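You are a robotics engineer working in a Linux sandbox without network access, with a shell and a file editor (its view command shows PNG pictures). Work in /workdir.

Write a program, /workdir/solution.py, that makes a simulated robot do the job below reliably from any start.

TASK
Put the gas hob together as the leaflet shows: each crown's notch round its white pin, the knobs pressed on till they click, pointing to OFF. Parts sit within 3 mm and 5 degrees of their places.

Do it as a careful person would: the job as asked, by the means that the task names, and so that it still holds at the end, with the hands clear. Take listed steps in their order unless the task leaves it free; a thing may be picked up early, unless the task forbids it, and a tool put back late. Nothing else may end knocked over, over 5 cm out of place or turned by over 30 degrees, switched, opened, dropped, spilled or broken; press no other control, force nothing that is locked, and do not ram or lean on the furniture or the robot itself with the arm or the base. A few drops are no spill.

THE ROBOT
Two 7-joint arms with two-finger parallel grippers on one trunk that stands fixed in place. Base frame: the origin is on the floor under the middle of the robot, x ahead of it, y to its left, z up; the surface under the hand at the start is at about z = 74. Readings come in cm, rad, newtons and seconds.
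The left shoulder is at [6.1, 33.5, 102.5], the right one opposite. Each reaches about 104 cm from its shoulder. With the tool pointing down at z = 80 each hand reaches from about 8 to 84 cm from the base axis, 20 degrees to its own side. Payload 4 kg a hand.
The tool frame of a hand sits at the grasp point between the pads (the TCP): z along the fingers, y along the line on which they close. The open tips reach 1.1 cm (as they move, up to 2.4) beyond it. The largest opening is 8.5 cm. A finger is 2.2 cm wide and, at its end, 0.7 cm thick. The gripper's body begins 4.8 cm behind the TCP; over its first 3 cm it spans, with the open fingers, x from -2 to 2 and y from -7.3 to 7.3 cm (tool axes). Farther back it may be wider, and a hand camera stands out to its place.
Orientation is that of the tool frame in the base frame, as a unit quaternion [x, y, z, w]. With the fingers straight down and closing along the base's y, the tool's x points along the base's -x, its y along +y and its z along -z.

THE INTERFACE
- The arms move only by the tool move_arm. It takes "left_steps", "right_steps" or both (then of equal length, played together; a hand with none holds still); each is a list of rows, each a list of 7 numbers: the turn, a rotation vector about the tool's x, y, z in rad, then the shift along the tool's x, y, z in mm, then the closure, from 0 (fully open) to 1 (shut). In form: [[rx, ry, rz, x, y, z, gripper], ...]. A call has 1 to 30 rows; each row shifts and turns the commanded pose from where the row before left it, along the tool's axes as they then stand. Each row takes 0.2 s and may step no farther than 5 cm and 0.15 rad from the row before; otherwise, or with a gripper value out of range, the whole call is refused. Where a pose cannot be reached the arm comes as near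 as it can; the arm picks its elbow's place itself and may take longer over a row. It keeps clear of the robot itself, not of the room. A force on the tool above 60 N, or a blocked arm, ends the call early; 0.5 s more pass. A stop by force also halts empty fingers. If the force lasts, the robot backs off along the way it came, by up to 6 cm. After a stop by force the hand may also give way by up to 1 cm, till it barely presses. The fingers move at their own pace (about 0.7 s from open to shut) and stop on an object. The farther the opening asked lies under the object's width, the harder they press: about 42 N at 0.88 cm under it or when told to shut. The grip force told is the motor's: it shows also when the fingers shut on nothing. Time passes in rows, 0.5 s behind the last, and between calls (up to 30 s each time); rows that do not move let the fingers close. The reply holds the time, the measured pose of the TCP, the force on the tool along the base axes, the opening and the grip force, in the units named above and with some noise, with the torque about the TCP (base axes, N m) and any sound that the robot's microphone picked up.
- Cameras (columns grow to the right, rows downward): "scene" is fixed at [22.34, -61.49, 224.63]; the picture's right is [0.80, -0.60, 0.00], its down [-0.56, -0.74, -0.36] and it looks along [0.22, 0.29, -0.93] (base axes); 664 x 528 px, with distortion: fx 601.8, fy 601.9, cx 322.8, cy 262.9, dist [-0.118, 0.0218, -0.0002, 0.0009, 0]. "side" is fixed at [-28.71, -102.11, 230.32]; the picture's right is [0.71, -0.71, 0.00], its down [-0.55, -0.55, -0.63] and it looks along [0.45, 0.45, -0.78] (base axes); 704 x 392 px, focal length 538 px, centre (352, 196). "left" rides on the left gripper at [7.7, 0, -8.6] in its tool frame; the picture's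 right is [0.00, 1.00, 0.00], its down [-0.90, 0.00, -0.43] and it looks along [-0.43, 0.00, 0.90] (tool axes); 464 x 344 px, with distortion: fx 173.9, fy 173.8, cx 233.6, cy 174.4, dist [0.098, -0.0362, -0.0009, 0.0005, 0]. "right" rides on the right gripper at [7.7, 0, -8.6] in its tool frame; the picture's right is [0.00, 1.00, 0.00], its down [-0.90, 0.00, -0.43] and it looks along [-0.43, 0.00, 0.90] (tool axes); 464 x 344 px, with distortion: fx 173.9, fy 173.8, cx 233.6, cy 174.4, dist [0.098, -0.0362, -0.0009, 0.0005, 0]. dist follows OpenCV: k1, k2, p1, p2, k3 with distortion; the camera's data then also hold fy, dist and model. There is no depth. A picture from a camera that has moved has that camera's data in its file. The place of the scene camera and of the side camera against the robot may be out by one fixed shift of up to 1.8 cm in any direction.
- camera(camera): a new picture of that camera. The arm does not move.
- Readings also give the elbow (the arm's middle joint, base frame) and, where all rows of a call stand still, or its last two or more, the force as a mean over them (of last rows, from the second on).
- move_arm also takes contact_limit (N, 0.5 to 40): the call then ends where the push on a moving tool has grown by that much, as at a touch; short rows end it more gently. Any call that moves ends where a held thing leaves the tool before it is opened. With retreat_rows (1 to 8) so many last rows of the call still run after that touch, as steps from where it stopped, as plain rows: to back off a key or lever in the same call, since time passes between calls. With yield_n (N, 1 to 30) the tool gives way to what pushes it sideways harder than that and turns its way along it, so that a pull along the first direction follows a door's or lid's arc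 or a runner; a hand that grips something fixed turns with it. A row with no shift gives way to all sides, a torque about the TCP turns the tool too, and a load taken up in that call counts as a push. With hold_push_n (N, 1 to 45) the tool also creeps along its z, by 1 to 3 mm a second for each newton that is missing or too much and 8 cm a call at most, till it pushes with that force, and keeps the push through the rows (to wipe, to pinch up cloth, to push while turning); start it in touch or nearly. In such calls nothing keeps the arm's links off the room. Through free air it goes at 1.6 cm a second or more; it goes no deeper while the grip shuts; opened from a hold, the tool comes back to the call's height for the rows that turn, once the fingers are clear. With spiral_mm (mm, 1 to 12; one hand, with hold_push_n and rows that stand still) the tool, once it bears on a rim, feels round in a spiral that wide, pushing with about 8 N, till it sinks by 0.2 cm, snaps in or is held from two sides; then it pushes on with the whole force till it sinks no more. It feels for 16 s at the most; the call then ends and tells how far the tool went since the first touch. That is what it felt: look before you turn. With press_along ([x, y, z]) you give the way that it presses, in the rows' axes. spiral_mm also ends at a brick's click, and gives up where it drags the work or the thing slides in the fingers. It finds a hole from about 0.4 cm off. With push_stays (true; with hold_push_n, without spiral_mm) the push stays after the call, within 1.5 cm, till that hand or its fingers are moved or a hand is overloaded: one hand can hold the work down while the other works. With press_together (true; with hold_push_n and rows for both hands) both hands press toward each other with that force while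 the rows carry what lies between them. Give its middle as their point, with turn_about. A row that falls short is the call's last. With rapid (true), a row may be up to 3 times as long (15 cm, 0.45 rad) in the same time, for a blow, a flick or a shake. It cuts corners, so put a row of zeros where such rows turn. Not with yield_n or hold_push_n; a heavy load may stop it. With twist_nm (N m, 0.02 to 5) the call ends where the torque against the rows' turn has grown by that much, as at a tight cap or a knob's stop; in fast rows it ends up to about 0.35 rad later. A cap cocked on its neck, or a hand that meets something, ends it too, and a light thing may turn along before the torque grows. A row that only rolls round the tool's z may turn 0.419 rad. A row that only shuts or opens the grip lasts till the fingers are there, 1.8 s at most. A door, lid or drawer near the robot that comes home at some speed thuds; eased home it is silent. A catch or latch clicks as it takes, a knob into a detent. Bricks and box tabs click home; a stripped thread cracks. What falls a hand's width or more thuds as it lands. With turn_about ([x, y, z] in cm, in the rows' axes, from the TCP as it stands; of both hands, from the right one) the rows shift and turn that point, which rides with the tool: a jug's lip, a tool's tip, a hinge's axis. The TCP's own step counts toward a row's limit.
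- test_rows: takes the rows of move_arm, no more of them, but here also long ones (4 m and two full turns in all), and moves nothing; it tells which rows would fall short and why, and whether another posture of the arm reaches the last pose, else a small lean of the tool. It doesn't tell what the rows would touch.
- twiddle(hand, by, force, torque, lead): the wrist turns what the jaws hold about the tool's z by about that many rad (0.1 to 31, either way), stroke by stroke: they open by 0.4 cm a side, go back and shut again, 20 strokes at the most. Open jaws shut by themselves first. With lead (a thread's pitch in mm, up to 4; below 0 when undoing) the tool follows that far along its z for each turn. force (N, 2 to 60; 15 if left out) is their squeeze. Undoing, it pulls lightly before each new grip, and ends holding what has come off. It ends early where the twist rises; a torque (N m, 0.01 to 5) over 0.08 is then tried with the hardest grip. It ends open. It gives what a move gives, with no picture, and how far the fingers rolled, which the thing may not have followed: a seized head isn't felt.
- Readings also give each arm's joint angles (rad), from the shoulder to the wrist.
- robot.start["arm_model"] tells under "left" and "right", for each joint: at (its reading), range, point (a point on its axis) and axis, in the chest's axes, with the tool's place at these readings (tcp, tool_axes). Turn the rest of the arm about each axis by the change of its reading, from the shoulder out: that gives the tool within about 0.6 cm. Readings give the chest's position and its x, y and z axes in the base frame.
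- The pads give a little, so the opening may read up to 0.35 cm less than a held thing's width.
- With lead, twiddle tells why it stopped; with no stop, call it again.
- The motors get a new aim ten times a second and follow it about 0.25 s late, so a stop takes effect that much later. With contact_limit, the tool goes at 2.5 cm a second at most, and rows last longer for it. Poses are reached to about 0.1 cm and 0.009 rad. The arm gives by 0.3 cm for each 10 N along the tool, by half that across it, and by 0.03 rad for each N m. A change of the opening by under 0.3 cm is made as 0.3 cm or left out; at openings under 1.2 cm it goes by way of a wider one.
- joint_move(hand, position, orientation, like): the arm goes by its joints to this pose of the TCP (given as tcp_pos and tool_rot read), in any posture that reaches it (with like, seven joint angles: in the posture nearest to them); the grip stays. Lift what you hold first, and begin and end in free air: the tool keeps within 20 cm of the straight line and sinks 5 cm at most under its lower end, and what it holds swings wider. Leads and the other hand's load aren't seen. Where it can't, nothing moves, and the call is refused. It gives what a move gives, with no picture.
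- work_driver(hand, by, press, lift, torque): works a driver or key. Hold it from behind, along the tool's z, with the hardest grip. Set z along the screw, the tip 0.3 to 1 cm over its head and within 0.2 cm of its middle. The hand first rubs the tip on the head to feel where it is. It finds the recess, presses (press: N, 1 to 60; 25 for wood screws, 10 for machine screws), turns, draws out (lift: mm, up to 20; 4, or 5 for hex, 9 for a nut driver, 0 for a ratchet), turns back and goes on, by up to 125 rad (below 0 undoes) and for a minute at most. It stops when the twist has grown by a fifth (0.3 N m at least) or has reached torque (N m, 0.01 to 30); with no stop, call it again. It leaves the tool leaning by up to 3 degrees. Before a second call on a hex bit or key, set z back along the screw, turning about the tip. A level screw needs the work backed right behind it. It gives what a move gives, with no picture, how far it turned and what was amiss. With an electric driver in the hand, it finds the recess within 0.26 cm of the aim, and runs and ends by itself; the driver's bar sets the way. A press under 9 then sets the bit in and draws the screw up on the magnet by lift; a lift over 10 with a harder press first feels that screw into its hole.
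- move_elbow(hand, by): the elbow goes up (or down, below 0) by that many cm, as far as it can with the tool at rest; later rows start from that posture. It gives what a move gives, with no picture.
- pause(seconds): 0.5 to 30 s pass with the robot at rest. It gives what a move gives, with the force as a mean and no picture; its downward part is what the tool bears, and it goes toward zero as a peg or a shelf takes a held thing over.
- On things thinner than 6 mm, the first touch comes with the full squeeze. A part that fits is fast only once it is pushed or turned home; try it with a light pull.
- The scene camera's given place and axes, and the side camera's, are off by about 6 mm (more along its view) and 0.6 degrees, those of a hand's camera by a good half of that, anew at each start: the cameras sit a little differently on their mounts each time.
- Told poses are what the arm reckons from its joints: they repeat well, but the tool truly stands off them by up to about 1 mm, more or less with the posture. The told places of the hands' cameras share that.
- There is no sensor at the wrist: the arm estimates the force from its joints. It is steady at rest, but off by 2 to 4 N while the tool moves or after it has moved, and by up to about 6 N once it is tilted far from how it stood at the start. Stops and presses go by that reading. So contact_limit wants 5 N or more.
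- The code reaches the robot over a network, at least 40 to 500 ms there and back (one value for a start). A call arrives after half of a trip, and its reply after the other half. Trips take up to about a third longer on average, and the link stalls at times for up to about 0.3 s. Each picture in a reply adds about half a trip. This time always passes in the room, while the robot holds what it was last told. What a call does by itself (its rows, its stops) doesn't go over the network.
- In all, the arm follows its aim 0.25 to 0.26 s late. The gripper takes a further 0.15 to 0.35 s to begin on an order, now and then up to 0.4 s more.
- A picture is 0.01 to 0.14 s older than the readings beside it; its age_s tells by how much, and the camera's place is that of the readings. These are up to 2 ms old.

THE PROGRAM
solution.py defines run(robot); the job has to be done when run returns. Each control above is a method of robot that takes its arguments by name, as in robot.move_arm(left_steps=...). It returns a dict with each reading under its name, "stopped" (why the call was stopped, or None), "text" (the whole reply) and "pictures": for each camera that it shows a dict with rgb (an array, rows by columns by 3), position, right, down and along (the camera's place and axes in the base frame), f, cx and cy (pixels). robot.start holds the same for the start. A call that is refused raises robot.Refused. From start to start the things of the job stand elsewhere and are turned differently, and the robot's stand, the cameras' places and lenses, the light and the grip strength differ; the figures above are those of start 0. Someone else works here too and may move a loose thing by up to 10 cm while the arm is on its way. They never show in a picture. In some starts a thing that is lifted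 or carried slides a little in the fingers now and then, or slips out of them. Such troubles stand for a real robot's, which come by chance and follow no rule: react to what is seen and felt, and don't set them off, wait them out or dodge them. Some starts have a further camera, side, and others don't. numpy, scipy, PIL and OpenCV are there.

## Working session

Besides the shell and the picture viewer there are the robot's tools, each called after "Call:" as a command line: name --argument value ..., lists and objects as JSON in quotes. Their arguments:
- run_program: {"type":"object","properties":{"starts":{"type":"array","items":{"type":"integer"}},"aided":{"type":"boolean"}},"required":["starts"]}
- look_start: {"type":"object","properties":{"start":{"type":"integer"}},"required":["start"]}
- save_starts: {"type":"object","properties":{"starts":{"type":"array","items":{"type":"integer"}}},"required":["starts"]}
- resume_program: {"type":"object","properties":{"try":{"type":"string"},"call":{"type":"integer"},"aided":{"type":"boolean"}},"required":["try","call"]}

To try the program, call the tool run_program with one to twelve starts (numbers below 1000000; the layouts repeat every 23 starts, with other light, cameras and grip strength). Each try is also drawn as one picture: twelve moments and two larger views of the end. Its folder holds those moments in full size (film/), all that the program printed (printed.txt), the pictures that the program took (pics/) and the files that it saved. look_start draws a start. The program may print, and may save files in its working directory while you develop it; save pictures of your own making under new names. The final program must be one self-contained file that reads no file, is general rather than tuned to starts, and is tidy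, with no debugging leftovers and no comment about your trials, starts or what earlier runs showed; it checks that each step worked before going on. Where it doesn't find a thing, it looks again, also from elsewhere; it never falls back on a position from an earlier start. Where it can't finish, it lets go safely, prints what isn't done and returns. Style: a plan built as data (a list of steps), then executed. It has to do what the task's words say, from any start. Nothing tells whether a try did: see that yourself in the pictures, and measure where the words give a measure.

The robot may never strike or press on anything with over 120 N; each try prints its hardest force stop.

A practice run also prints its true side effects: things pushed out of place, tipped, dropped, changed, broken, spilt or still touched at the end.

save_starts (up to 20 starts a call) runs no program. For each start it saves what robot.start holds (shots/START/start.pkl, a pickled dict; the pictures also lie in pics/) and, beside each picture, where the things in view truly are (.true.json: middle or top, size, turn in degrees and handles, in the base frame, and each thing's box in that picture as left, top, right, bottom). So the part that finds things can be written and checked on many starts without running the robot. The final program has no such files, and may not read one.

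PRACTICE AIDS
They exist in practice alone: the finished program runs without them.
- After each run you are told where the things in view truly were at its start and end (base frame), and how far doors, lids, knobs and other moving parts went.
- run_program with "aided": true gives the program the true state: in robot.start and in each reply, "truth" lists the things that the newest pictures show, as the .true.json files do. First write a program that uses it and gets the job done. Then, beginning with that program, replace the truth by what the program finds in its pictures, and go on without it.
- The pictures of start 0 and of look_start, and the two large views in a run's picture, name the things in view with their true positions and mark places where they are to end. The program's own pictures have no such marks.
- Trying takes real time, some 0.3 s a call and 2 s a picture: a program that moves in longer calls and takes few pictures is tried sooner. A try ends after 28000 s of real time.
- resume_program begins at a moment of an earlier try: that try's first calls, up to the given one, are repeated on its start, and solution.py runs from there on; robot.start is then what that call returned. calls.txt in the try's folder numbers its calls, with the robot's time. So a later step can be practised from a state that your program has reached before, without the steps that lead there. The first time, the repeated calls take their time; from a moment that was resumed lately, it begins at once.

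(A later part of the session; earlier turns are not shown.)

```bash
        holds.append(Hold(tips @ level(0, 0, -tip_reach(width)), width, slack, cost, final))
    return holds


@cache
def holds_of(kind):
    width = 2 * kind.radius
    if kind.family == "crown":  # to seat it, the pads have to be clear of the notch and of the pin
        return (holds_at((0, 0, 0.3), np.radians([-45, -15, 15, 45, 135, 165, 195, 225]), width, 1.2)
                + holds_at((0, 0, 0.3), np.radians([-105, -75, 75, 105]), width, 1.2, final=False))
    if kind.family == "cap":
        return holds_at((0, 0, 0.4), [0], width, 1.2)
    if kind is BEZEL:
        return holds_at((0, 0, 0.2), [0], width, 1.2)
    if kind is SUPPORT:
        return holds_at((3, 0, 3.5), [0, np.pi], 0.64, 1.4)
    return (holds_at((0, 0, 1.68), [0, np.pi], 1.2, 1.4)
            + holds_at((0, 0, 0.25), ALL_ROUND[::2], width, 1.2, False, (0, 10, 20, 30, 45, 60, -15, -30)))


def best_tools(arm, kind, pose, ground):
    """For each hold of a kind: what it costs an arm at a part in this pose, and the best tool pose for it."""
    holds = holds_of(kind)
    turns = np.array([level(0, 0, 0, yaw) for yaw in np.arange(0, 2 * np.pi - 0.01, kind.period or np.pi / 12)])
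    tools = pose @ turns @ np.array([hold.tool for hold in holds])[:, None]
    costs = arm.strain(tools) + arm.strain(raised(tools, 8))
    for hold, tool, cost in zip(holds, tools, costs):
        usable = np.isfinite(cost)
        points = np.concatenate([hand_points(hold.width), hand_points(hold.width + hold.slack)])
        cost[usable] += ground.crowding(carry(tool[usable], points))
    return costs.min(1), tools[np.arange(len(holds)), costs.argmin(1)]


@dataclass
class Transfer:
    cost: float
    arm: Arm
    hold: Hold
    pick: np.ndarray  # the tool's poses
    put: np.ndarray
    final: bool

    @property
    def goal(self):
        return self.put @ inv(self.hold.tool)


def best_transfer(kind, picks, puts, final, failed):
    """The cheapest way for one of the arms, given best_tools for each arm at both ends, and the holds that failed."""
    holds, transfers = holds_of(kind), []
    for arm in picks:
        own = [hold.cost + failed[arm, hold] if hold.final or not final else np.inf for hold in holds]
        costs = picks[arm][0] + puts[arm][0] + own
        best = np.argmin(costs)
        transfers.append(Transfer(costs[best], arm, holds[best], picks[arm][1][best], puts[arm][1][best], final))
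    return min(transfers, key=lambda transfer: transfer.cost)


# ----------------------------------------------------------------------------------------- plan


@dataclass(frozen=True)
class Step:
    kind: Kind
    place: str
    seat: tuple  # x, y, z and yaw in the hob's axes
    push: float = 0.0  # the force with which it is pressed home till it clicks

    def __str__(self):
        return f"{self.kind.name} on the {self.place}"


PLAN = [
    *[Step(CROWNS[size], f"{size} burner", (x, y, 0.6, np.pi)) for size, (x, y, _) in BURNERS.items()],
    *[Step(CAPS[size], f"{size} burner", (x, y, 1.66, 0.0)) for size, (x, y, _) in BURNERS.items()],
    *[Step(SUPPORT, f"{size} burner", (x, y, 0.0, 0.0)) for size, (x, y, _) in BURNERS.items()],
    *[Step(BEZEL, f"{name} spindle", (x, y, 0.0, 0.0)) for name, (x, y) in SPINDLES.items()],
    *[Step(KNOB, f"{name} spindle", (x, y, 0.95, 0.0), push=40.0) for name, (x, y) in SPINDLES.items()],
]


# ---------------------------------------------------------------------------- what stands where


class Worktop:
    """What is known of the hob, the leaflet and the parts."""

    def __init__(self, hob, leaflet):
        self.hob, self.leaflet = hob, leaflet
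        self.loose = []  # a part whose share is 0 has only been lost sight of about there
        self.seated = set()
        self.blocked = []  # solids that were felt, not seen

    def seat(self, step):
        return self.hob @ level(*step.seat)

    def parts(self):
        return [*self.loose, *[Part(step.kind, self.seat(step)) for step in PLAN if step in self.seated]]

    def missing(self, kind):
        return sum(part.kind is kind and part.share > 0 for part in self.parts()) < kind.count

    def table(self):
        return self.hob[2, 3] - PLATE_HEIGHT

    def floor(self, x, y):
        return self.hob[2, 3] if self.on_hob(x, y) else self.table()

    def lies_flat(self, part):
        return tilt_of(part.pose) < 0.06 and abs(part.pose[2, 3] - self.floor(*part.pose[:2, 3])) < 0.3

    def ground(self, without=None, least=0.0):
        solid = placed(HOB_SOLID, self.hob) + placed(LEAFLET_SOLID, self.leaflet) + self.blocked
        solid += [piece for part in self.parts() if part.share and part is not without for piece in part.solid()]
        return Ground(self.hob, solid, self.table() + least)

    def skyline(self):
        """The ground, with room for whatever may lie on it unseen."""
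        lost = any(not part.share for part in self.loose)
        return self.ground(least=SUPPORT.height + (PLATE_HEIGHT + 2.0 if lost else 0.0))

    def local(self, x, y):
        return (inv(self.hob) @ (x, y, 0, 1))[:2]

    def on_hob(self, x, y, margin=0.0):
        return np.all(np.abs(self.local(x, y)) < np.array(PLATE) + margin)

    def on_table(self, x, y, margin=0.0):
        inside = all(low + margin < value < high - margin for value, (low, high) in zip(self.local(x, y), WORKTOP))
        return inside and not self.on_hob(x, y, margin)

    def on_plate(self, x, y):
        """Whether a place on the hob is off the burners and the spindles."""
        taken = [*BURNERS.values(), *[(*spindle, 0.8) for spindle in SPINDLES.values()]]
        return self.on_hob(x, y) and all(norm(self.local(x, y) - (a, b)) > radius + 1 for a, b, radius in taken)

    def grid(self, xs, ys):
        """Points on the table and the plate, in rows along the hob's axes."""
        return np.array([(x, y, self.floor(x, y)) for x, y, _ in carry(self.hob, np.array(list(product(xs, ys, [0]))))])

    def free_spots(self, kind, ground):
        """A few places on the table or the plate, near the robot and well apart, with room for a part and fingers."""
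        room = 1.42 * kind.radius + 0.6 if kind is SUPPORT else kind.radius + 1.8
        grid = self.grid(np.arange(-16, 14, 1.0), np.arange(-55, 56, 1.0))
        spots = []
        for spot in sorted(grid[ground.gap(grid[:, None], room) > -0.05], key=lambda at: np.hypot(at[0], 0.7 * at[1])):
            if (len(spots) < 7 and all(norm(spot - other) > 9 for other in spots)
                    and (self.on_table(*spot[:2], room) or self.on_hob(*spot[:2], -room))):
                spots.append(spot)
        return spots

    def take_in(self, view, centre, half):
        """Brings the list of loose parts up to date with what a view shows lying flat about a centre."""
        view = view.without(placed(LEAFLET_SOLID, self.leaflet))
        found = find_parts(view, centre, half, self.table(), self.on_table)
        if self.on_hob(*centre, half):
            found += find_parts(view, self.hob[:2, 3], 22, self.hob[2, 3], self.on_plate)
        found = [part for part in found if sum(step.kind is part.kind for step in self.seated) < part.kind.count]

        def gone(part):
            corners = np.concatenate(part.solid())
            in_sight = view.shows(view.project(corners)).all() and np.abs(corners[:, :2] - centre).max() < half
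            seen_anew = any(other.kind is part.kind and (apart(part.pose, other.pose) < 3 or part.kind.count == 1)
                            for other in found)
            return part.share and (in_sight and self.lies_flat(part) or seen_anew)

        self.loose = [part for part in self.loose if not gone(part)] + found
        self.loose = [part for part in self.loose if part.share or self.missing(part.kind)]
        return found

    def take_in_fallen(self, views, kind, centre):
        """Looks in several views for a part that lies anyhow near a centre; gives it, or None."""
        ground, span = self.ground(), 6 if kind is SUPPORT else 9
        axis = np.arange(-span, span, 0.4)
        places = np.array([(x, y, self.floor(x, y)) for x, y in centre + np.array(list(product(axis, axis)))])
        highest = ground.height(places, kind.radius) + max(kind.height / 2 + 0.8, min(kind.radius, 3.0))
        rises = kind.height / 2 + np.arange(-0.2, 9, 0.5)
        middles = np.concatenate([places[places[:, 2] + rise < highest] + (0, 0, rise) for rise in rises])
        known = [(HOB_MODEL[0][1], self.hob), *[(part.kind.solid, part.pose) for part in self.parts() if part.share]]
        part = find_fallen([view.beyond(known) for view in views], kind, middles)
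        if part.share < 0.55:
            return None
        self.loose = [other for other in self.loose if other.share or other.kind is not kind] + [part]
        return part

    def hob_in(self, view, covering):
        """The hob's pose as a view has it. If the hob has been shifted, that is taken note of."""
        view = view.without([piece for part in [*self.parts(), covering] for piece in part.solid()])
        hob, share, length = fit_pose([view], HOB_MODEL, self.hob, (0.1, 0.1, 0.03, 1e-4, 1e-4, 0.002), (3, 2, 2))
        if share > 0.55:
            return hob
        hob, share, length = fit_pose([view], HOB_MODEL, self.hob, FLAT, (14, 10, 6, 3, 2))
        if share > 0.7 and length > 150:
            self.hob = hob
        return self.hob


# ------------------------------------------------------------------------------------------ job


class Job:
    def __init__(self, robot):
        self.robot = robot
        self.arms = [Arm(robot, side) for side in ("left", "right")]
        self.worktop = None
        self.scene_frame = np.eye(4)
        self.failed = Counter()  # how often each arm's holds have come to nothing

    # Going and looking

    def park(self, *arms):
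        for arm in arms:
            if apart(arm.pose, arm.rest) > 3:
                self.travel(arm, arm.rest)

    def travel(self, arm, goal):
        if goal is not arm.rest:
            self.park(*[other for other in self.arms if other is not arm])
        arm.travel(goal, self.worktop.skyline(), self.worktop.hob[0, 3])

    def vantage(self, point, distance, slant, earlier):
        """The arm and the tool pose for a look at a point at some slant, and otherwise than in earlier views."""
        angles = np.array(list(product(ALL_ROUND, np.arange(-0.05, 1.0, 0.15), (0.25, 0.6) if slant else (0.25,))))
        tools = np.array([tool_pose(point, yaw, lean)
                          @ level(*distance * np.array([np.sin(off), 0, -np.cos(off)]) - CAMERA_MOUNT[:3, 3])
                          for yaw, lean, off in angles])
        tools[:, 2, 3] += np.maximum(1.2 - self.worktop.skyline().gap(carry(tools, hand_points(OPEN)), 1.6), 0)
        sights = point - (tools @ CAMERA_MOUNT)[:, :3, 3]
        distances = norm(sights, axis=1)
        sights /= distances[:, None]
        costs = 4 * (np.arccos(np.minimum(-sights[:, 2], 1)) - slant) ** 2 + angles[:, 1] ** 2 + 0.1 * distances
        for view in earlier:
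            costs += 6 * np.maximum(0.8 - norm(sights - view.sight(point), axis=1), 0)
        costs = np.array([costs + arm.strain(tools) + 0.003 * norm(tools[:, :2, 3] - arm.pose[:2, 3], axis=1)
                          + 0.5 * (apart(arm.pose, arm.rest) < 3) for arm in self.arms])
        side, best = np.unravel_index(costs.argmin(), costs.shape)
        return (self.arms[side], tools[best]) if np.isfinite(costs.min()) else (None, None)

    def look_at(self, part, slant=0.0, earlier=()):
        """A hand camera's view of a part's place, or None if that is out of reach."""
        point = part.middle() + (0, 0, part.kind.height / 2)
        arm, tool = self.vantage(point, 20.0 if part.kind is SUPPORT or not part.share else 16.0, slant, earlier)
        if arm is None:
            return None
        arm.closure = 0.0
        self.travel(arm, tool)
        return arm.look()

    def scene_view(self):
        view = View(self.robot.camera(camera="scene")["pictures"]["scene"], self.scene_frame)
        return view.without([piece for arm in self.arms for piece in arm.solid()])

    def survey(self):
        self.park(*self.arms)
        self.worktop.take_in(self.scene_view(), self.worktop.hob[:2, 3], 70)

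    # Setting up

    def first_views(self):
        """Views of the whole table: the scene camera's, then each hand's from high up."""
        for arm in self.arms:
            arm.follow([arm.figures(arm.rest)], 4.5)
        yield self.scene_view()
        for arm in self.arms:
            arm.follow([arm.figures(tool_pose((*arm.shoulder[:2] * (1, 0.3) + (52, 0), arm.shoulder[2] + 8), 0, 0.6))], 4.5)
            view = arm.look()
            arm.follow([arm.figures(arm.rest)], 4.5)
            yield view

    def set_up(self):
        """Finds the hob, the leaflet and the parts, and puts the cameras right by the hob."""
        for view in self.first_views():
            seen = find_hob(view, (65, 0), 55, np.radians(range(-180, 180, 5)))
            if seen is not None:
                break
        else:
            raise Hopeless("the hob is not in sight")
        hob = level(*seen[:2, 3], TABLE_HEIGHT + PLATE_HEIGHT, yaw_of(seen))
        view.pose = hob @ inv(seen) @ view.pose
        self.worktop = Worktop(hob, find_leaflet(view, hob))
        hobs = [self.calibrate(arm) for arm in self.arms]
        self.worktop.hob = level(*np.mean(hobs, axis=0)[:3, 3], yaw_of(sum(hobs)))
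        self.worktop.leaflet = self.worktop.hob @ inv(hob) @ self.worktop.leaflet
        self.park(*self.arms)
        view = self.scene_view()
        seen = find_hob(view, hob[:2, 3], 27, [yaw_of(hob)])
        if seen is not None:
            self.scene_frame = self.worktop.hob @ inv(seen)
            view.pose = self.scene_frame @ view.pose
            self.worktop.take_in(view, hob[:2, 3], 70)

    def calibrate(self, arm):
        """Looks at the hob with the hand turned four ways; gives the hob's pose as this arm has it."""
        hob = self.worktop.hob
        towards = (arm.shoulder - hob[:3, 3])[:2] / norm((arm.shoulder - hob[:3, 3])[:2])
        azimuth = np.arctan2(-towards[1], -towards[0])
        for height in (11, 14, 9):
            views, shifts = [], []
            for turn, lean, back in ((1.6, 0.0, 9), (0.0, 0.05, 12), (0.0, 0.5, 3), (-1.6, 0.0, 9)):
                place = hob[:3, 3] + (*back * towards, height)
                self.travel(arm, tool_pose(place, azimuth + turn * arm.sign, lean))
                views.append(arm.look())
                shifts.append((arm.pose @ CAMERA_MOUNT - views[-1].told)[:3, 3])
            rough = find_hob(views[2], hob[:2, 3], 27, yaw_of(hob) + np.array([-0.04, 0, 0.04]))
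            start = hob if rough is None else level(*rough[:2, 3], hob[2, 3], yaw_of(rough))
            error, found, share = calibrate(views, start)
            if share > 0.6:
                arm.camera_frame, arm.camera_error = rigid(np.mean(shifts, axis=0)), error
                return arm.camera_frame @ found
        raise Hopeless(f"the {arm.side} hand's camera does not show the hob as it should")

    # Finding a part

    def leads(self, kind):
        """Guesses at a part's place: what is known, then what the scene camera shows, then all over the table."""
        worktop, last = self.worktop, [self.worktop.hob]

        def known():
            for _ in range(4):
                parts = [part for part in worktop.loose if part.kind is kind]
                if parts:
                    part = max(parts, key=lambda part: (not (part.share and worktop.lies_flat(part)), part.pose[1, 3]))
                    last.append(part.pose)
                    yield part
                    if not part.share:
                        return

        yield from known()
        self.survey()
        yield from known()
        for place in sorted(worktop.grid(range(-16, 33, 15), range(-60, 61, 15)), key=lambda at: apart(rigid(at), last[-1])):
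            yield Part(kind, rigid(place), 0.0)
            yield from (part for part in known() if part.share)

    def look_for(self, guess):
        """The part at a guess, measured from near by: from above and, unless it lies flat, from two sides too."""
        worktop, kind, centre = self.worktop, guess.kind, guess.pose[:2, 3]
        views = [self.look_at(guess)]
        if guess in worktop.loose and guess.share:
            worktop.loose.remove(guess)
        if views[0] is None:
            return None
        for part in worktop.take_in(views[0], centre, 16):
            if part.kind is kind and apart(part.pose, guess.pose) < 3:
                if part.share > 0.75:
                    return part
                worktop.loose.remove(part)
        if not worktop.missing(kind):
            return None
        for _ in range(2):
            views.append(self.look_at(guess, 0.6, views))
        return worktop.take_in_fallen(views, kind, centre)

    def locate(self, kind):
        for guess in self.leads(kind):
            part = self.look_for(guess)
            if part:
                return part
        raise Hopeless(f"no {kind.name} is to be found")

    # Moving a part

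    def choose(self, part, step=None):
        """The next transfer of a part: to a step's seat if that goes well, else to a free spot from which it does."""
        kind, ground = part.kind, self.worktop.ground(without=part)

        def at(pose):
            return {arm: best_tools(arm, kind, pose, ground) for arm in self.arms}

        picks, puts = at(part.pose), step and at(self.worktop.seat(step))
        best, least = None, np.inf
        if step and self.worktop.lies_flat(part):
            best = best_transfer(kind, picks, puts, True, self.failed)
            least = best.cost - 2.0
        if least > 1.0:
            spots = [spot for spot in self.worktop.free_spots(kind, ground) if step or apart(rigid(spot), part.pose) > 14]
            for spot, yaw in product(spots, np.arange(0, kind.period or 0.1, np.pi / 4)):
                there = at(level(*spot, yaw))
                first = best_transfer(kind, picks, there, False, self.failed)
                cost = first.cost + (best_transfer(kind, there, puts, True, self.failed).cost if step else 0.0)
                if cost < least:
                    best, least = first, cost
        if best is None or not np.isfinite(best.cost):
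            raise Hemmed(f"the {kind.name} can't be gripped where it lies")
        return best

    def headroom(self, tool, opening):
        """How far above a pose the hand, opened or not, is clear of everything that may lie about."""
        points = np.concatenate([hand_points(opening), hand_points(OPEN)])
        return max(0.8 - self.worktop.skyline().gap(carry(tool, points), 0.8), 1.0)

    def pick(self, part, transfer):
        arm, hold, kind = transfer.arm, transfer.hold, part.kind
        arm.closure, arm.hold = 0.0, hold
        self.travel(arm, raised(transfer.pick, self.headroom(transfer.pick, hold.width)))
        view = arm.look()
        pose, share, _ = fit_pose([view], kind.model, part.pose, (0.3, 0.3, 0.02, 1e-4, 1e-4, 0.03), (6, 4, 2, 2))
        if share < 0.4 or apart(pose, part.pose) > 0.5:
            raise Trouble(f"the {kind.name} is no longer where it was")
        grasp = rigid(pose[:3, 3] - part.pose[:3, 3]) @ transfer.pick
        arm.set_opening(hold.width + hold.slack)
        if arm.lower(grasp, 8.0) and arm.pose[2, 3] > grasp[2, 3] + 0.25:
            raise Trouble(f"the fingers met something beside the {kind.name}")
        arm.set_opening(0)
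        if abs(arm.opening + 0.05 - hold.width) > 0.35:
            raise Trouble(f"the fingers did not close on the {kind.name} as they should")
        in_hand = inv(arm.pose) @ grasp @ inv(hold.tool)
        in_hand[1, 3] = 0.0
        arm.held = Part(kind, in_hand)
        self.worktop.loose.remove(part)

    def against_bare(self, arm, tool):
        """A tool pose near this one from which the held part is seen against the bare plate or table."""
        ground, plate, points = self.worktop.ground(), self.worktop.hob[2, 3], cloud(arm.held.solid(), 1.5)
        tools = np.array([level(r * np.cos(a), r * np.sin(a), 0) for r in (0, 3, 5, 7) for a in ALL_ROUND[::2]]) @ tool
        gaps = ground.gap(carry(tools, np.concatenate([points, hand_points(arm.hold.width)])), 1.6)
        tools[:, 2, 3] += np.maximum(1.2 - gaps, 0)
        cameras = (tools @ CAMERA_MOUNT)[:, None, :3, 3]
        rays = carry(tools, points) - cameras
        behind = cameras + rays * (plate + 0.5 - cameras[..., 2:]) / rays[..., 2:]
        clutter = (ground.height(behind, 0.8) > plate + 0.1).mean(1)
        return tools[np.argmin(clutter + 0.02 * norm(tools[:, :3, 3] - tool[:3, 3], axis=1) + 0.2 * arm.strain(tools))]

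    def regard(self, arm):
        """Measures the held part in the fingers; gives the hob's pose as the same picture has it."""
        view = arm.look()
        still, slid = [fit_held(view, arm.pose, arm.held, looseness) for looseness in (0.012, 0.3)]
        moved = norm(slid.middle() - arm.held.middle()) > 0.25 or tilt_of(inv(arm.held.pose) @ slid.pose) > 0.07
        arm.held = slid if moved and slid.share > still.share + 0.05 else still
        return self.worktop.hob_in(view, Part(arm.held.kind, arm.pose @ arm.held.pose))

    def seat_part(self, arm, goal, step):
        """Brings the held part over its seat, lowers it in by touch, and presses it home if it has to click."""
        kind, on_hob = step.kind, inv(self.worktop.hob) @ goal
        arm.clicked = False
        for leeway in (0.55, 0.85):
            above = raised(self.worktop.hob @ on_hob @ inv(arm.held.pose), kind.entry + 0.7)
            self.travel(arm, self.against_bare(arm, above) if kind.family in ("cap", "knob") else above)
            tool = self.regard(arm) @ on_hob @ inv(arm.held.pose)
            if apart(arm.pose, tool) > 1.0 or arm.pose[2, 3] < tool[2, 3] + kind.entry + 0.3:
                self.travel(arm, raised(tool, kind.entry + 0.7))
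            arm.lower(raised(tool, -0.4), 6.0)
            if arm.pose[2, 3] < tool[2, 3] + leeway * kind.ledge:
                break
            arm.move(raised(arm.pose, 1.0))
        else:
            raise Trouble(f"the {kind.name} does not go down into its seat")
        if step.push and not arm.clicked:
            arm.press(step.push)
            if not arm.clicked:
                raise Trouble(f"the {kind.name} has not clicked")
        return self.let_go(arm)

    def set_down(self, arm, goal):
        self.travel(arm, raised(goal @ inv(arm.held.pose), 2.0))
        self.regard(arm)
        tool = goal @ inv(arm.held.pose)
        arm.lower(raised(tool, -0.8), 6.0)
        if arm.pose[2, 3] > tool[2, 3] + 0.7:
            self.worktop.blocked += Part(arm.held.kind, goal).solid()
            raise Trouble(f"there is something under the {arm.held.kind.name}")
        self.let_go(arm)

    def let_go(self, arm):
        """Opens the fingers a little and rises clear; gives the part that they held, if any."""
        part = arm.held and arm.release()
        if part:
            self.worktop.loose.append(part)
        arm.set_opening(max(arm.opening, arm.hold.width) + arm.hold.slack)
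        arm.move(raised(arm.pose, self.headroom(arm.pose, arm.hold.width)))
        return part

    def put_aside(self, arm):
        """Sets the held part down on the free spot that is easiest to reach."""
        ground = self.worktop.ground()
        goals = [level(*spot, yaw) for spot in self.worktop.free_spots(arm.held.kind, ground) for yaw in ALL_ROUND]
        tools = np.reshape(goals, (-1, 4, 4)) @ inv(arm.held.pose)
        costs = (arm.strain(tools) + arm.strain(raised(tools, 8)) + 0.02 * norm((tools - arm.pose)[:, :2, 3], axis=1)
                 + ground.crowding(carry(tools, hand_points(arm.hold.width + arm.hold.slack))))
        if not np.isfinite(costs).any():
            raise Hopeless(f"there is no room to put the {arm.held.kind.name} down")
        self.set_down(arm, goals[costs.argmin()])

    def make_room(self, part):
        """Moves the nearest thing that can be lifted away from a part."""
        worktop = self.worktop
        lifts = [step for step in PLAN if step in worktop.seated and step.kind is SUPPORT]
        others = [*[other for other in worktop.loose if other is not part and other.share],
                  *[Part(SUPPORT, worktop.seat(step)) for step in lifts]]
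        other = min(others, key=lambda other: apart(other.pose, part.pose) - other.kind.radius, default=None)
        if other is None or apart(other.pose, part.pose) > other.kind.radius + part.kind.radius + 5:
            raise Hopeless(f"the {part.kind.name} is out of the fingers' reach")
        if other not in worktop.loose:
            worktop.seated -= {step for step in lifts if apart(worktop.seat(step), other.pose) < 1}
            worktop.loose.append(other)
        transfer = self.choose(other)
        self.pick(other, transfer)
        self.set_down(transfer.arm, transfer.goal)

    # Checking and carrying out the steps

    def inspect(self, step):
        """Whether a step's part sits as it should; if in doubt, it is looked at from a second side too."""
        kind, views = step.kind, []
        leeway = 2.0 if step.push else 1.0
        for _ in range(2):
            expected = Part(kind, self.worktop.seat(step))
            views.append(self.look_at(expected, 0.7, views))
            seat = self.worktop.hob_in(views[-1], expected) @ level(*step.seat)
            fits = [fit_pose(views, kind.model, seat @ level(0, 0, 0, turn), (0.2, 0.2, 0.2, 0.03, 0.03, 0.1), (5, 3, 2, 2))
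                    for turn in ((0, -0.12, 0.12) if kind.family == "crown" else (0,))]
            pose, share, _ = max(fits, key=lambda fitted: fitted[1])
            off = inv(seat) @ pose
            misses = (apart(seat, pose) / 0.25, abs(yaw_of(off)) / 0.06 * bool(kind.period),
                      (off[2, 3] + 0.5 * kind.radius * tilt_of(off)) / (0.55 * kind.ledge))
            if share > 0.55 and max(misses) < leeway:
                return True
        return False

    def advance(self, step):
        """Moves a step's part once: into its seat, or to a spot on the way there."""
        part = self.locate(step.kind)
        try:
            transfer = self.choose(part, step)
        except Hemmed:
            return self.make_room(part)
        self.failed[transfer.arm, transfer.hold] += 1
        self.pick(part, transfer)
        if transfer.final:
            part = self.seat_part(transfer.arm, transfer.goal, step)
            if not self.inspect(step):
                raise Trouble(f"the {step.kind.name} does not sit as it should")
            self.worktop.loose.remove(part)
            self.worktop.seated.add(step)
        else:
            self.set_down(transfer.arm, transfer.goal)
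        self.failed[transfer.arm, transfer.hold] -= 1

    def recover(self, trouble):
        """Frees both hands after some trouble."""
        for _ in range(5):
            print(f"Trouble: {trouble}.")
            if isinstance(trouble, Slipped):
                x, y = trouble.part.pose[:2, 3]
                self.worktop.loose.append(Part(trouble.part.kind, level(x, y, self.worktop.floor(x, y)), 0.0))
            try:
                for arm in self.arms:
                    if arm.held:
                        self.put_aside(arm)
                    elif arm.closure > 0:
                        self.let_go(arm)
                        arm.closure = 0.0
                return
            except Trouble as further:
                trouble = further
        raise Hopeless(trouble)

    def undone(self):
        return [step for step in PLAN if not self.worktop or step not in self.worktop.seated]

    def work(self):
        tries = Counter()
        while self.undone():
            step = self.undone()[0]
            tries[step] += 1
            if tries[step] > 12:
                raise Hopeless(f"the {step} has been tried too often")
            try:
                self.advance(step)
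            except Trouble as trouble:
                self.recover(trouble)

    def finish(self):
        """Lowers whatever is still held till it rests, lets go of it and takes the hands away."""
        for arm in self.arms:
            with suppress(Trouble):
                for _ in range(4):
                    if arm.held and arm.lower(raised(arm.pose, -5), 6.0):
                        self.let_go(arm)
            with suppress(Trouble):
                if self.worktop:
                    self.park(arm)


def run(robot):
    job = Job(robot)
    try:
        job.set_up()
        job.work()
    except (Trouble, Hopeless) as trouble:
        print(f"Stopped: {trouble}.")
    job.finish()
    for step in job.undone():
        print(f"Not done: {step}.")
EOF
python3 - <<'EOF'
p='/workdir/src/b_vision.py';s=open(p).read()
s=s.replace('''drawings match the picture best, and how well."""''','''drawings match the picture best."""''').replace("-PLATE_HEIGHT, best[2]), match.max()","-PLATE_HEIGHT, best[2])")
open(p,'w').write(s)
p='/workdir/dev/harness.py';s=open(p).read()
s=s.replace('''def _trace(name):
    old = getattr(Job, name)
    def f(self, *a, **k):''','''_JOB = []
def _trace(Job, name):
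    old = getattr(Job, name)
    def f(self, *a, **k):
        if name == "set_up": _JOB.append(self)
        job = _JOB[-1]''')
s=s.replace("self.robot","job.robot").replace("self.hob.copy()","job.worktop.hob.copy()")
s=s.replace('''        if name == "inspect": more = _vs(job.robot, r[0].kind, r[0].pose)\n''','''        if name == "inspect": more = _vs(job.robot, a[0].kind, job.worktop.seat(a[0]))\n''')
s=s.replace('''if name == "do": _p(''','''if name == "advance" and a[0] in job.worktop.seated: _p(''')
s=s.replace('''        except Trouble as e:''','''        except (Trouble, Hopeless) as e:''')
a=s.index('for _n in "set_up');b=s.index('_lower = ')
s=s[:a]+'''for _n in "set_up calibrate take_in take_in_fallen look_for survey choose pick regard inspect advance seat_part let_go recover set_down put_aside make_room review".split():
    for _c in (Job, Worktop):
        if hasattr(_c, _n): _trace(_c, _n)
'''+s[b:]
open(p,'w').write(s)
p='/workdir/dev/t_plan.py';s=open(p).read()
s=s.replace("j=Job(r)\n","J=Job(r);j=J.worktop=Worktop(None,None)\n").replace("j.leaflet,_=","j.leaflet=").replace("    return j\n","    return J\n").replace("j=world(s);","J=world(s);j=J.worktop;").replace("j.vantage","J.vantage").replace("j.choose","J.choose").replace("j.seated[step]=Part(step.kind,j.seat(step))","j.seated.add(step)")
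open(p,'w').write(s)
EOF
dev/build.sh; timeout 550 python3 dev/t_plan.py 2>&1 | tail -23 | sed -E 's/ [LR]-?[0-9]+\(0\.[0-9]\)/ ./g'
```

```text
0 [ 65. -20.] R20(1.2) . .>T>R0(0.4) . . . L20(1.3) . R30(2.8) . R20(1.4) . . . . 3
1 [ 65. -10.] L20(1.4) . L30(1.5)>P>R10(0.3) . . . . . . L50(4.1) . . . . . 3
2 [65. -5.] . .>P>L-0(0.2) R20(1.5) . . . . . . . . . .>T>L0(0.2) . . 5
3 [ 65. -10.] L20(1.6) . .>P>R10(0.4) R30(1.4) . . . . . . . . . . . 3
4 [ 65. -15.] L20(2.1) L40(3.3) .>T>R20(0.8) R20(1.1) . . . . . . . . R20(1.4)>T>R0(0.1) . . 6
5 [65.  0.] . L30(2.1)>P>R0(0.3) .>P>R10(0.4) R30(1.4) . . . . . . . . . . .>T>L10(0.3) 6
6 [65. -5.] L20(1.2) L30(2.9) L30(2.0) . . . . . . . . . . . R20(1.6)>T>R0(0.0) 3
7 [ 65. -10.] L20(1.1) . L30(2.3) R20(1.3) . . . . . . . . .>T>L10(0.4) R-10(1.2) . 3
8 [65. -5.] . . L30(1.7) R30(1.9) R30(1.4) . . . . . R30(1.6) . . R-10(1.1) . 1
9 [65. -5.] L-10(1.7) . L30(1.5) R30(1.8) . . L30(1.6) . . . . . .>T>L0(0.2) . . 3
10 [65.  0.] L10(1.0) L20(1.1) L20(1.2) R20(1.0) . . . . . . . . . . . 1
11 [65. -5.] L10(1.1) L20(1.6)>T>L-0(0.1) L30(1.7) . . . . . . . R20(1.0) . . .>T>R0(0.2) .>T>R0(0.2) 7
12 [65.  0.] . . L20(1.5) R30(1.4) . . . . . . . . . . . 1
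13 [65.  0.] . L-20(1.7) L20(1.4) R30(2.0) . . . . . . . . . .>T>R0(0.1) . 3
14 [70. -5.] L20(1.8) . L40(3.5)>P>R20(0.8) R30(1.4) . . . . R30(2.1) . . . . R0(1.2) .>T>R0(0.3) 5
15 [65. -5.] . . L40(2.6)>P>R10(0.4) . . R20(1.0) . . . . . . . R40(3.0)>T>R-0(0.3) . 5
16 [ 65. -10.] . . . R30(1.4) R20(1.2) . . . . . . . . R-10(1.3) R0(1.1) 1
17 [65.  0.] . . L30(2.0) . . . . . . . . . . .>T>L10(0.3) . 3
18 [65. -5.] L20(1.2) L30(1.5)>P>R0(0.3) L30(1.6) . . . . . . . . R20(1.5) . .>T>R0(0.3) . 5
19 [65.  0.] . L10(1.0) L20(1.5) R30(1.4) . . . . . . . . . .>T>L10(0.3) R-10(1.4) 3
20 [ 65. -10.] L20(1.1) . L30(2.4) . . . . . . . . . . . R30(1.8)>T>R-0(0.2) 3
21 [ 65. -10.] .>P>R20(0.8) L20(1.5) L30(2.2) . R20(1.3) . . . . . . . . . R40(3.3) 5
22 [70. -5.] L20(1.7) . .>P>R20(1.0) R30(1.5) . R30(1.8) . . R30(2.1) . . . .>T>R10(0.2) . . 5
```

```bash
cd /workdir; wc -l src/*.py; cat src/a_models.py
```

```text
  214 src/a_models.py
  437 src/b_vision.py
  263 src/c_motion.py
  617 src/d_job.py
 1531 total
"""Puts the gas hob together in the leaflet's order: crowns, caps, pan supports, bezels, knobs.

Everything is found by fitting the outlines of simple solid models to the pictures. Each part is
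looked at from close by, gripped, measured in the fingers, lowered by touch and checked in its seat.
Lengths are in cm, angles in rad, poses are 4 x 4 matrices.
"""
from collections import Counter
from contextlib import suppress
from copy import copy
from dataclasses import dataclass
from functools import cache
from itertools import product

import cv2
import numpy as np
from scipy.ndimage import map_coordinates, maximum_filter, uniform_filter1d
from scipy.spatial.transform import Rotation

# ---------------------------------------------------------------------------------------- poses

FLIP = np.diag([1.0, -1.0, -1.0, 1.0])
inv = np.linalg.inv
norm = np.linalg.norm


def rigid(position, rotation=np.eye(3)):
    pose = np.eye(4)
    pose[:3, :3], pose[:3, 3] = rotation, position
    return pose


def level(x, y, z, yaw=0.0):
    c, s = np.cos(yaw), np.sin(yaw)
    return rigid((x, y, z), [[c, -s, 0], [s, c, 0], [0, 0, 1]])


def nudge(six):
    """The pose made of a shift and a rotation vector."""
    return rigid(six[:3], cv2.Rodrigues(np.array(six[3:], float))[0])


def raised(pose, by):
    return level(0, 0, by) @ pose


def carry(pose, points):
    """Points given in a pose's (or in many poses') axes, in the outer axes."""
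    return points @ np.swapaxes(pose[..., :3, :3], -1, -2) + pose[..., None, :3, 3]


def yaw_of(pose):
    return np.arctan2(pose[..., 1, 0], pose[..., 0, 0])


def tilt_of(pose):
    return np.arccos(np.clip(pose[2, 2], -1, 1))


def apart(a, b):
    return norm(a[:2, 3] - b[:2, 3])


def wrap(angle, period=2 * np.pi):
    return (angle + period / 2) % period - period / 2


def tool_pose(position, yaw, lean=0.0, roll=0.0):
    """Fingers down, the camera's side towards yaw, the tips leaning towards that side."""
    return rigid(position, Rotation.from_euler("ZYX", [yaw, -lean, roll]).as_matrix()) @ FLIP


# --------------------------------------------------------------------------------------- models
# A solid is a list of convex pieces, each an array of corners. A model is a list of layers, each
# a tone (how it stands out in a picture) and a solid.


def lathe(profile, sides=28):
    a = np.linspace(0, 2 * np.pi, sides, endpoint=False)
    return [np.concatenate([np.c_[r * np.cos(a), r * np.sin(a), np.full(sides, z)] for r, z in profile])]


def ring(inner, outer, bottom, top, sides=24, span=(0, 2 * np.pi)):
    a = np.linspace(*span, sides + 1)
    return [np.array([(r * np.cos(b), r * np.sin(b), z)
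                      for b, r, z in product(a[i:i + 2], (inner, outer), (bottom, top))]) for i in range(sides)]


def box(xs, ys, zs):
    return [np.array(list(product(xs, ys, zs)), float)]


def placed(solid, *poses):
    return [carry(pose, piece) for pose in poses for piece in solid]


@dataclass(eq=False)
class Kind:
    name: str
    family: str
    radius: float
    height: float
    period: float  # the turn after which it is the same again, 0 if it is round
    solid: list
    bulk: list  # its model in a far view
    model: list  # and in a near one
    entry: float  # how far above its seat it begins to engage
    ledge: float  # how far above its seat it stays at least if it misses it
    count: int = 1


def crown(size, radius):
    inner, outer, half, a = radius - 1.03, radius - 0.06, 0.42, 0.5
    cheek = [(inner * np.cos(a), inner * np.sin(a)), (outer * np.cos(a), outer * np.sin(a)),
             (np.sqrt(outer ** 2 - half ** 2), half), (np.sqrt(inner ** 2 - half ** 2), half)]
    face = (ring(inner, outer, 1.59, 1.6, 24, (a, 2 * np.pi - a))
            + box((inner - 0.02, radius - 0.52), (-half, half), (1.6,))
            + [np.array([(x, side * y, 1.6) for x, y in cheek]) for side in (-1, 1)])
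    solid = ring(radius - 1.08, radius - 0.03, 0, 1.6)
    return Kind(f"{size} crown", "crown", radius, 1.6, 2 * np.pi, solid, [("brass", solid)], [("any", face)], 1.4, 0.85)


def cap(size, radius):
    solid = (lathe([(radius, 0.54), (radius, 1.22), (0.6 * radius, 1.35)])
             + lathe([(radius - 1.2, 0), (radius - 1.2, 0.54)]))
    return Kind(f"{size} cap", "cap", radius, 1.4, 0, solid, [("dark", solid)], [("any", solid)], 0.55, 0.54)


def pan_support():
    quarter = (box((5.82, 6.58), (-6.58, 6.58), (1.35, 2.4))
               + placed(lathe([(0.37, 0), (0.37, 1.35)], 8), level(FOOT, FOOT, 0))
               + box((5.5, 6.55), (-0.32, 0.32), (2.4, 4.6))
               + box((1.66, 6.2), (-0.32, 0.32), (3.58, 4.6)))
    solid = placed(quarter, *[level(0, 0, 0, k * np.pi / 2) for k in range(4)])
    model = [("dark", solid)]
    return Kind("pan support", "support", 6.6, 4.6, np.pi / 2, solid, model, model, 0.45, 0.41, 3)


def bezel():
    model = [("any", ring(0.85, 2.03, 0.86, 0.87))]
    return Kind("bezel", "bezel", 2.03, 0.9, 0, ring(0.85, 2.03, 0, 0.9, 12), model, model, 2.1, 0.7, 3)


def knob():
    solid = lathe([(1.71, 0), (1.6, 1.54)]) + box((-1.5, 1.5), (-0.55, 0.55), (1.54, 2.87))
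    bulk = lathe([(1.71, 0), (1.6, 1.54), (1.1, 2.87)])
    mark = box((0.08, 1.36), (-0.18, 0.18), (2.87, 2.88))
    model = [("dark", solid), ("light", mark)]
    return Kind("knob", "knob", 1.7, 2.9, 2 * np.pi, solid, [("dark", bulk)], model, 1.25, 1.0, 3)


# The hob's own axes: origin in the middle of its plate, x from the spindles towards OFF.
TABLE_HEIGHT = 74.0
PLATE_HEIGHT = 4.0
PLATE = (16.5, 17.5)
FOOT = 6.2
BURNERS = {"medium": (8.0, 8.5, 2.65), "small": (-7.8, 8.5, 2.3), "large": (8.0, -8.5, 3.0)}
SPINDLES = {"left": (-10.0, -3.6), "middle": (-6.2, -8.8), "right": (-10.0, -14.0)}
WORKTOP = ((-23.0, 48.0), (-66.0, 66.0))

CROWNS = {size: crown(size, burner[2]) for size, burner in BURNERS.items()}
CAPS = {size: cap(size, burner[2]) for size, burner in BURNERS.items()}
SUPPORT, BEZEL, KNOB = pan_support(), bezel(), knob()
KINDS = [*CROWNS.values(), *CAPS.values(), SUPPORT, BEZEL, KNOB]


def hob_models():
    at_spindles = [level(x, y, 0) for x, y in SPINDLES.values()]
    sockets, bases, bosses = [], [], []
    for x, y, radius in BURNERS.values():
        corners = [level(x + dx, y + dy, 0) for dx, dy in product((-FOOT, FOOT), repeat=2)]
        sockets += placed(ring(0.56, 0.9, 0, 0.41, 12), *corners)
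        bases += placed(lathe([(radius + 0.6, 0), (radius + 0.32, 0.6)]), level(x, y, 0))
        bosses += placed(lathe([(radius - 1.25, 1.45)]), level(x, y, 0))
        bosses += placed(lathe([(0.23, 2.0)], 8), level(x - radius + 0.2, y, 0))
    spindles = placed(lathe([(0.69, 0), (0.69, 0.7)], 16) + lathe([(0.26, 0.7), (0.26, 2.03)], 12), *at_spindles)
    dots = placed(placed(lathe([(0.21, 0)], 10), level(2.55, 0, 0)), *at_spindles)
    plate = box((-PLATE[0], PLATE[0]), (-PLATE[1], PLATE[1]), (-PLATE_HEIGHT, 0))
    return [("dark", sockets + bases), ("brass", spindles), ("red", dots)], plate + sockets + bases + bosses + spindles


HOB_MODEL, HOB_SOLID = hob_models()

# The leaflet's axes: origin in the middle of its lower edge, x away from the reader.
LEAFLET_WIDTH, LEAFLET_RISE = 42.0, np.array([14.2, 0.0, 26.8])
LEAFLET_SOLID = [piece for k in range(14) for piece in box((k - 1.0, 19), (-22, 22), (0, 2.0 * (k + 1)))]
# Its drawings: left, right, top and bottom as shares of the sheet, and how dark they are.
LEAFLET_DRAWINGS = [(0.05, 0.22, 0.29, 0.46, 0.4), (0.30, 0.46, 0.29, 0.46, 0.2), (0.54, 0.70, 0.29, 0.46, 0.2),
                    (0.77, 0.95, 0.28, 0.47, 0.35), (0.05, 0.22, 0.73, 0.90, 0.3), (0.26, 0.48, 0.65, 0.94, 0.35),
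                    (0.53, 0.70, 0.69, 0.86, 0.55), (0.75, 0.97, 0.65, 0.94, 0.55), (0.02, 0.32, 0.02, 0.09, 0.4)]

CAMERA_MOUNT = rigid((7.69, 0, -8.59), [[0, -0.9025, -0.4307], [1, 0, 0], [0, -0.4307, 0.9025]])
OPEN = 8.5
PAD = 1.1  # half a pad's width


def tip_reach(opening):
    """How far the finger tips stand beyond the TCP."""
    return np.sqrt(5.75 ** 2 - (opening / 2 - 0.55) ** 2) - 3.35


def finger_solid(opening):
    """Pads, fingers and their links in tool axes; the two pads come first."""
    h, t = opening / 2, tip_reach(opening)
    slabs = [(PAD, [(h, t), (h + 0.7, t), (h + 0.7, t - 3.8), (h, t - 3.8)]),
             (0.7, [(h + 0.7, t - 0.3), (h + 1.4, t - 1.8), (h + 1.4, t - 3.8), (h + 0.7, t - 3.8)]),
             (1.35, [(h, t - 3.8), (h + 1.5, t - 3.8), (h + 3.1, t - 5.3), (h + 3.1, t - 6.3), (h, t - 5.7)]),
             (2.0, [(h, t - 4.6), (h + 1.3, t - 4.6), (h + 1.4, t - 5.4), (2.0, -8.8), (0.6, -8.4)]),
             (1.4, [(h + 2, t - 5.1), (h + 3.2, t - 5.1), (7.3, -9.5), (5.0, -10.0)])]
    return [np.array([(x, side * y, z) for x in (-half, half) for y, z in corners])
            for half, corners in slabs for side in (-1, 1)]


PALM_SOLID = (lathe([(4.2, -6.8), (4.2, -14)], 12) + lathe([(5.0, -14), (5.0, -24)], 12)
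              + box((4, 10.8), (-2.8, 2.8), (-7.2, -13)) + box((4, 11.5), (-5, 5), (-16, -22)))
```

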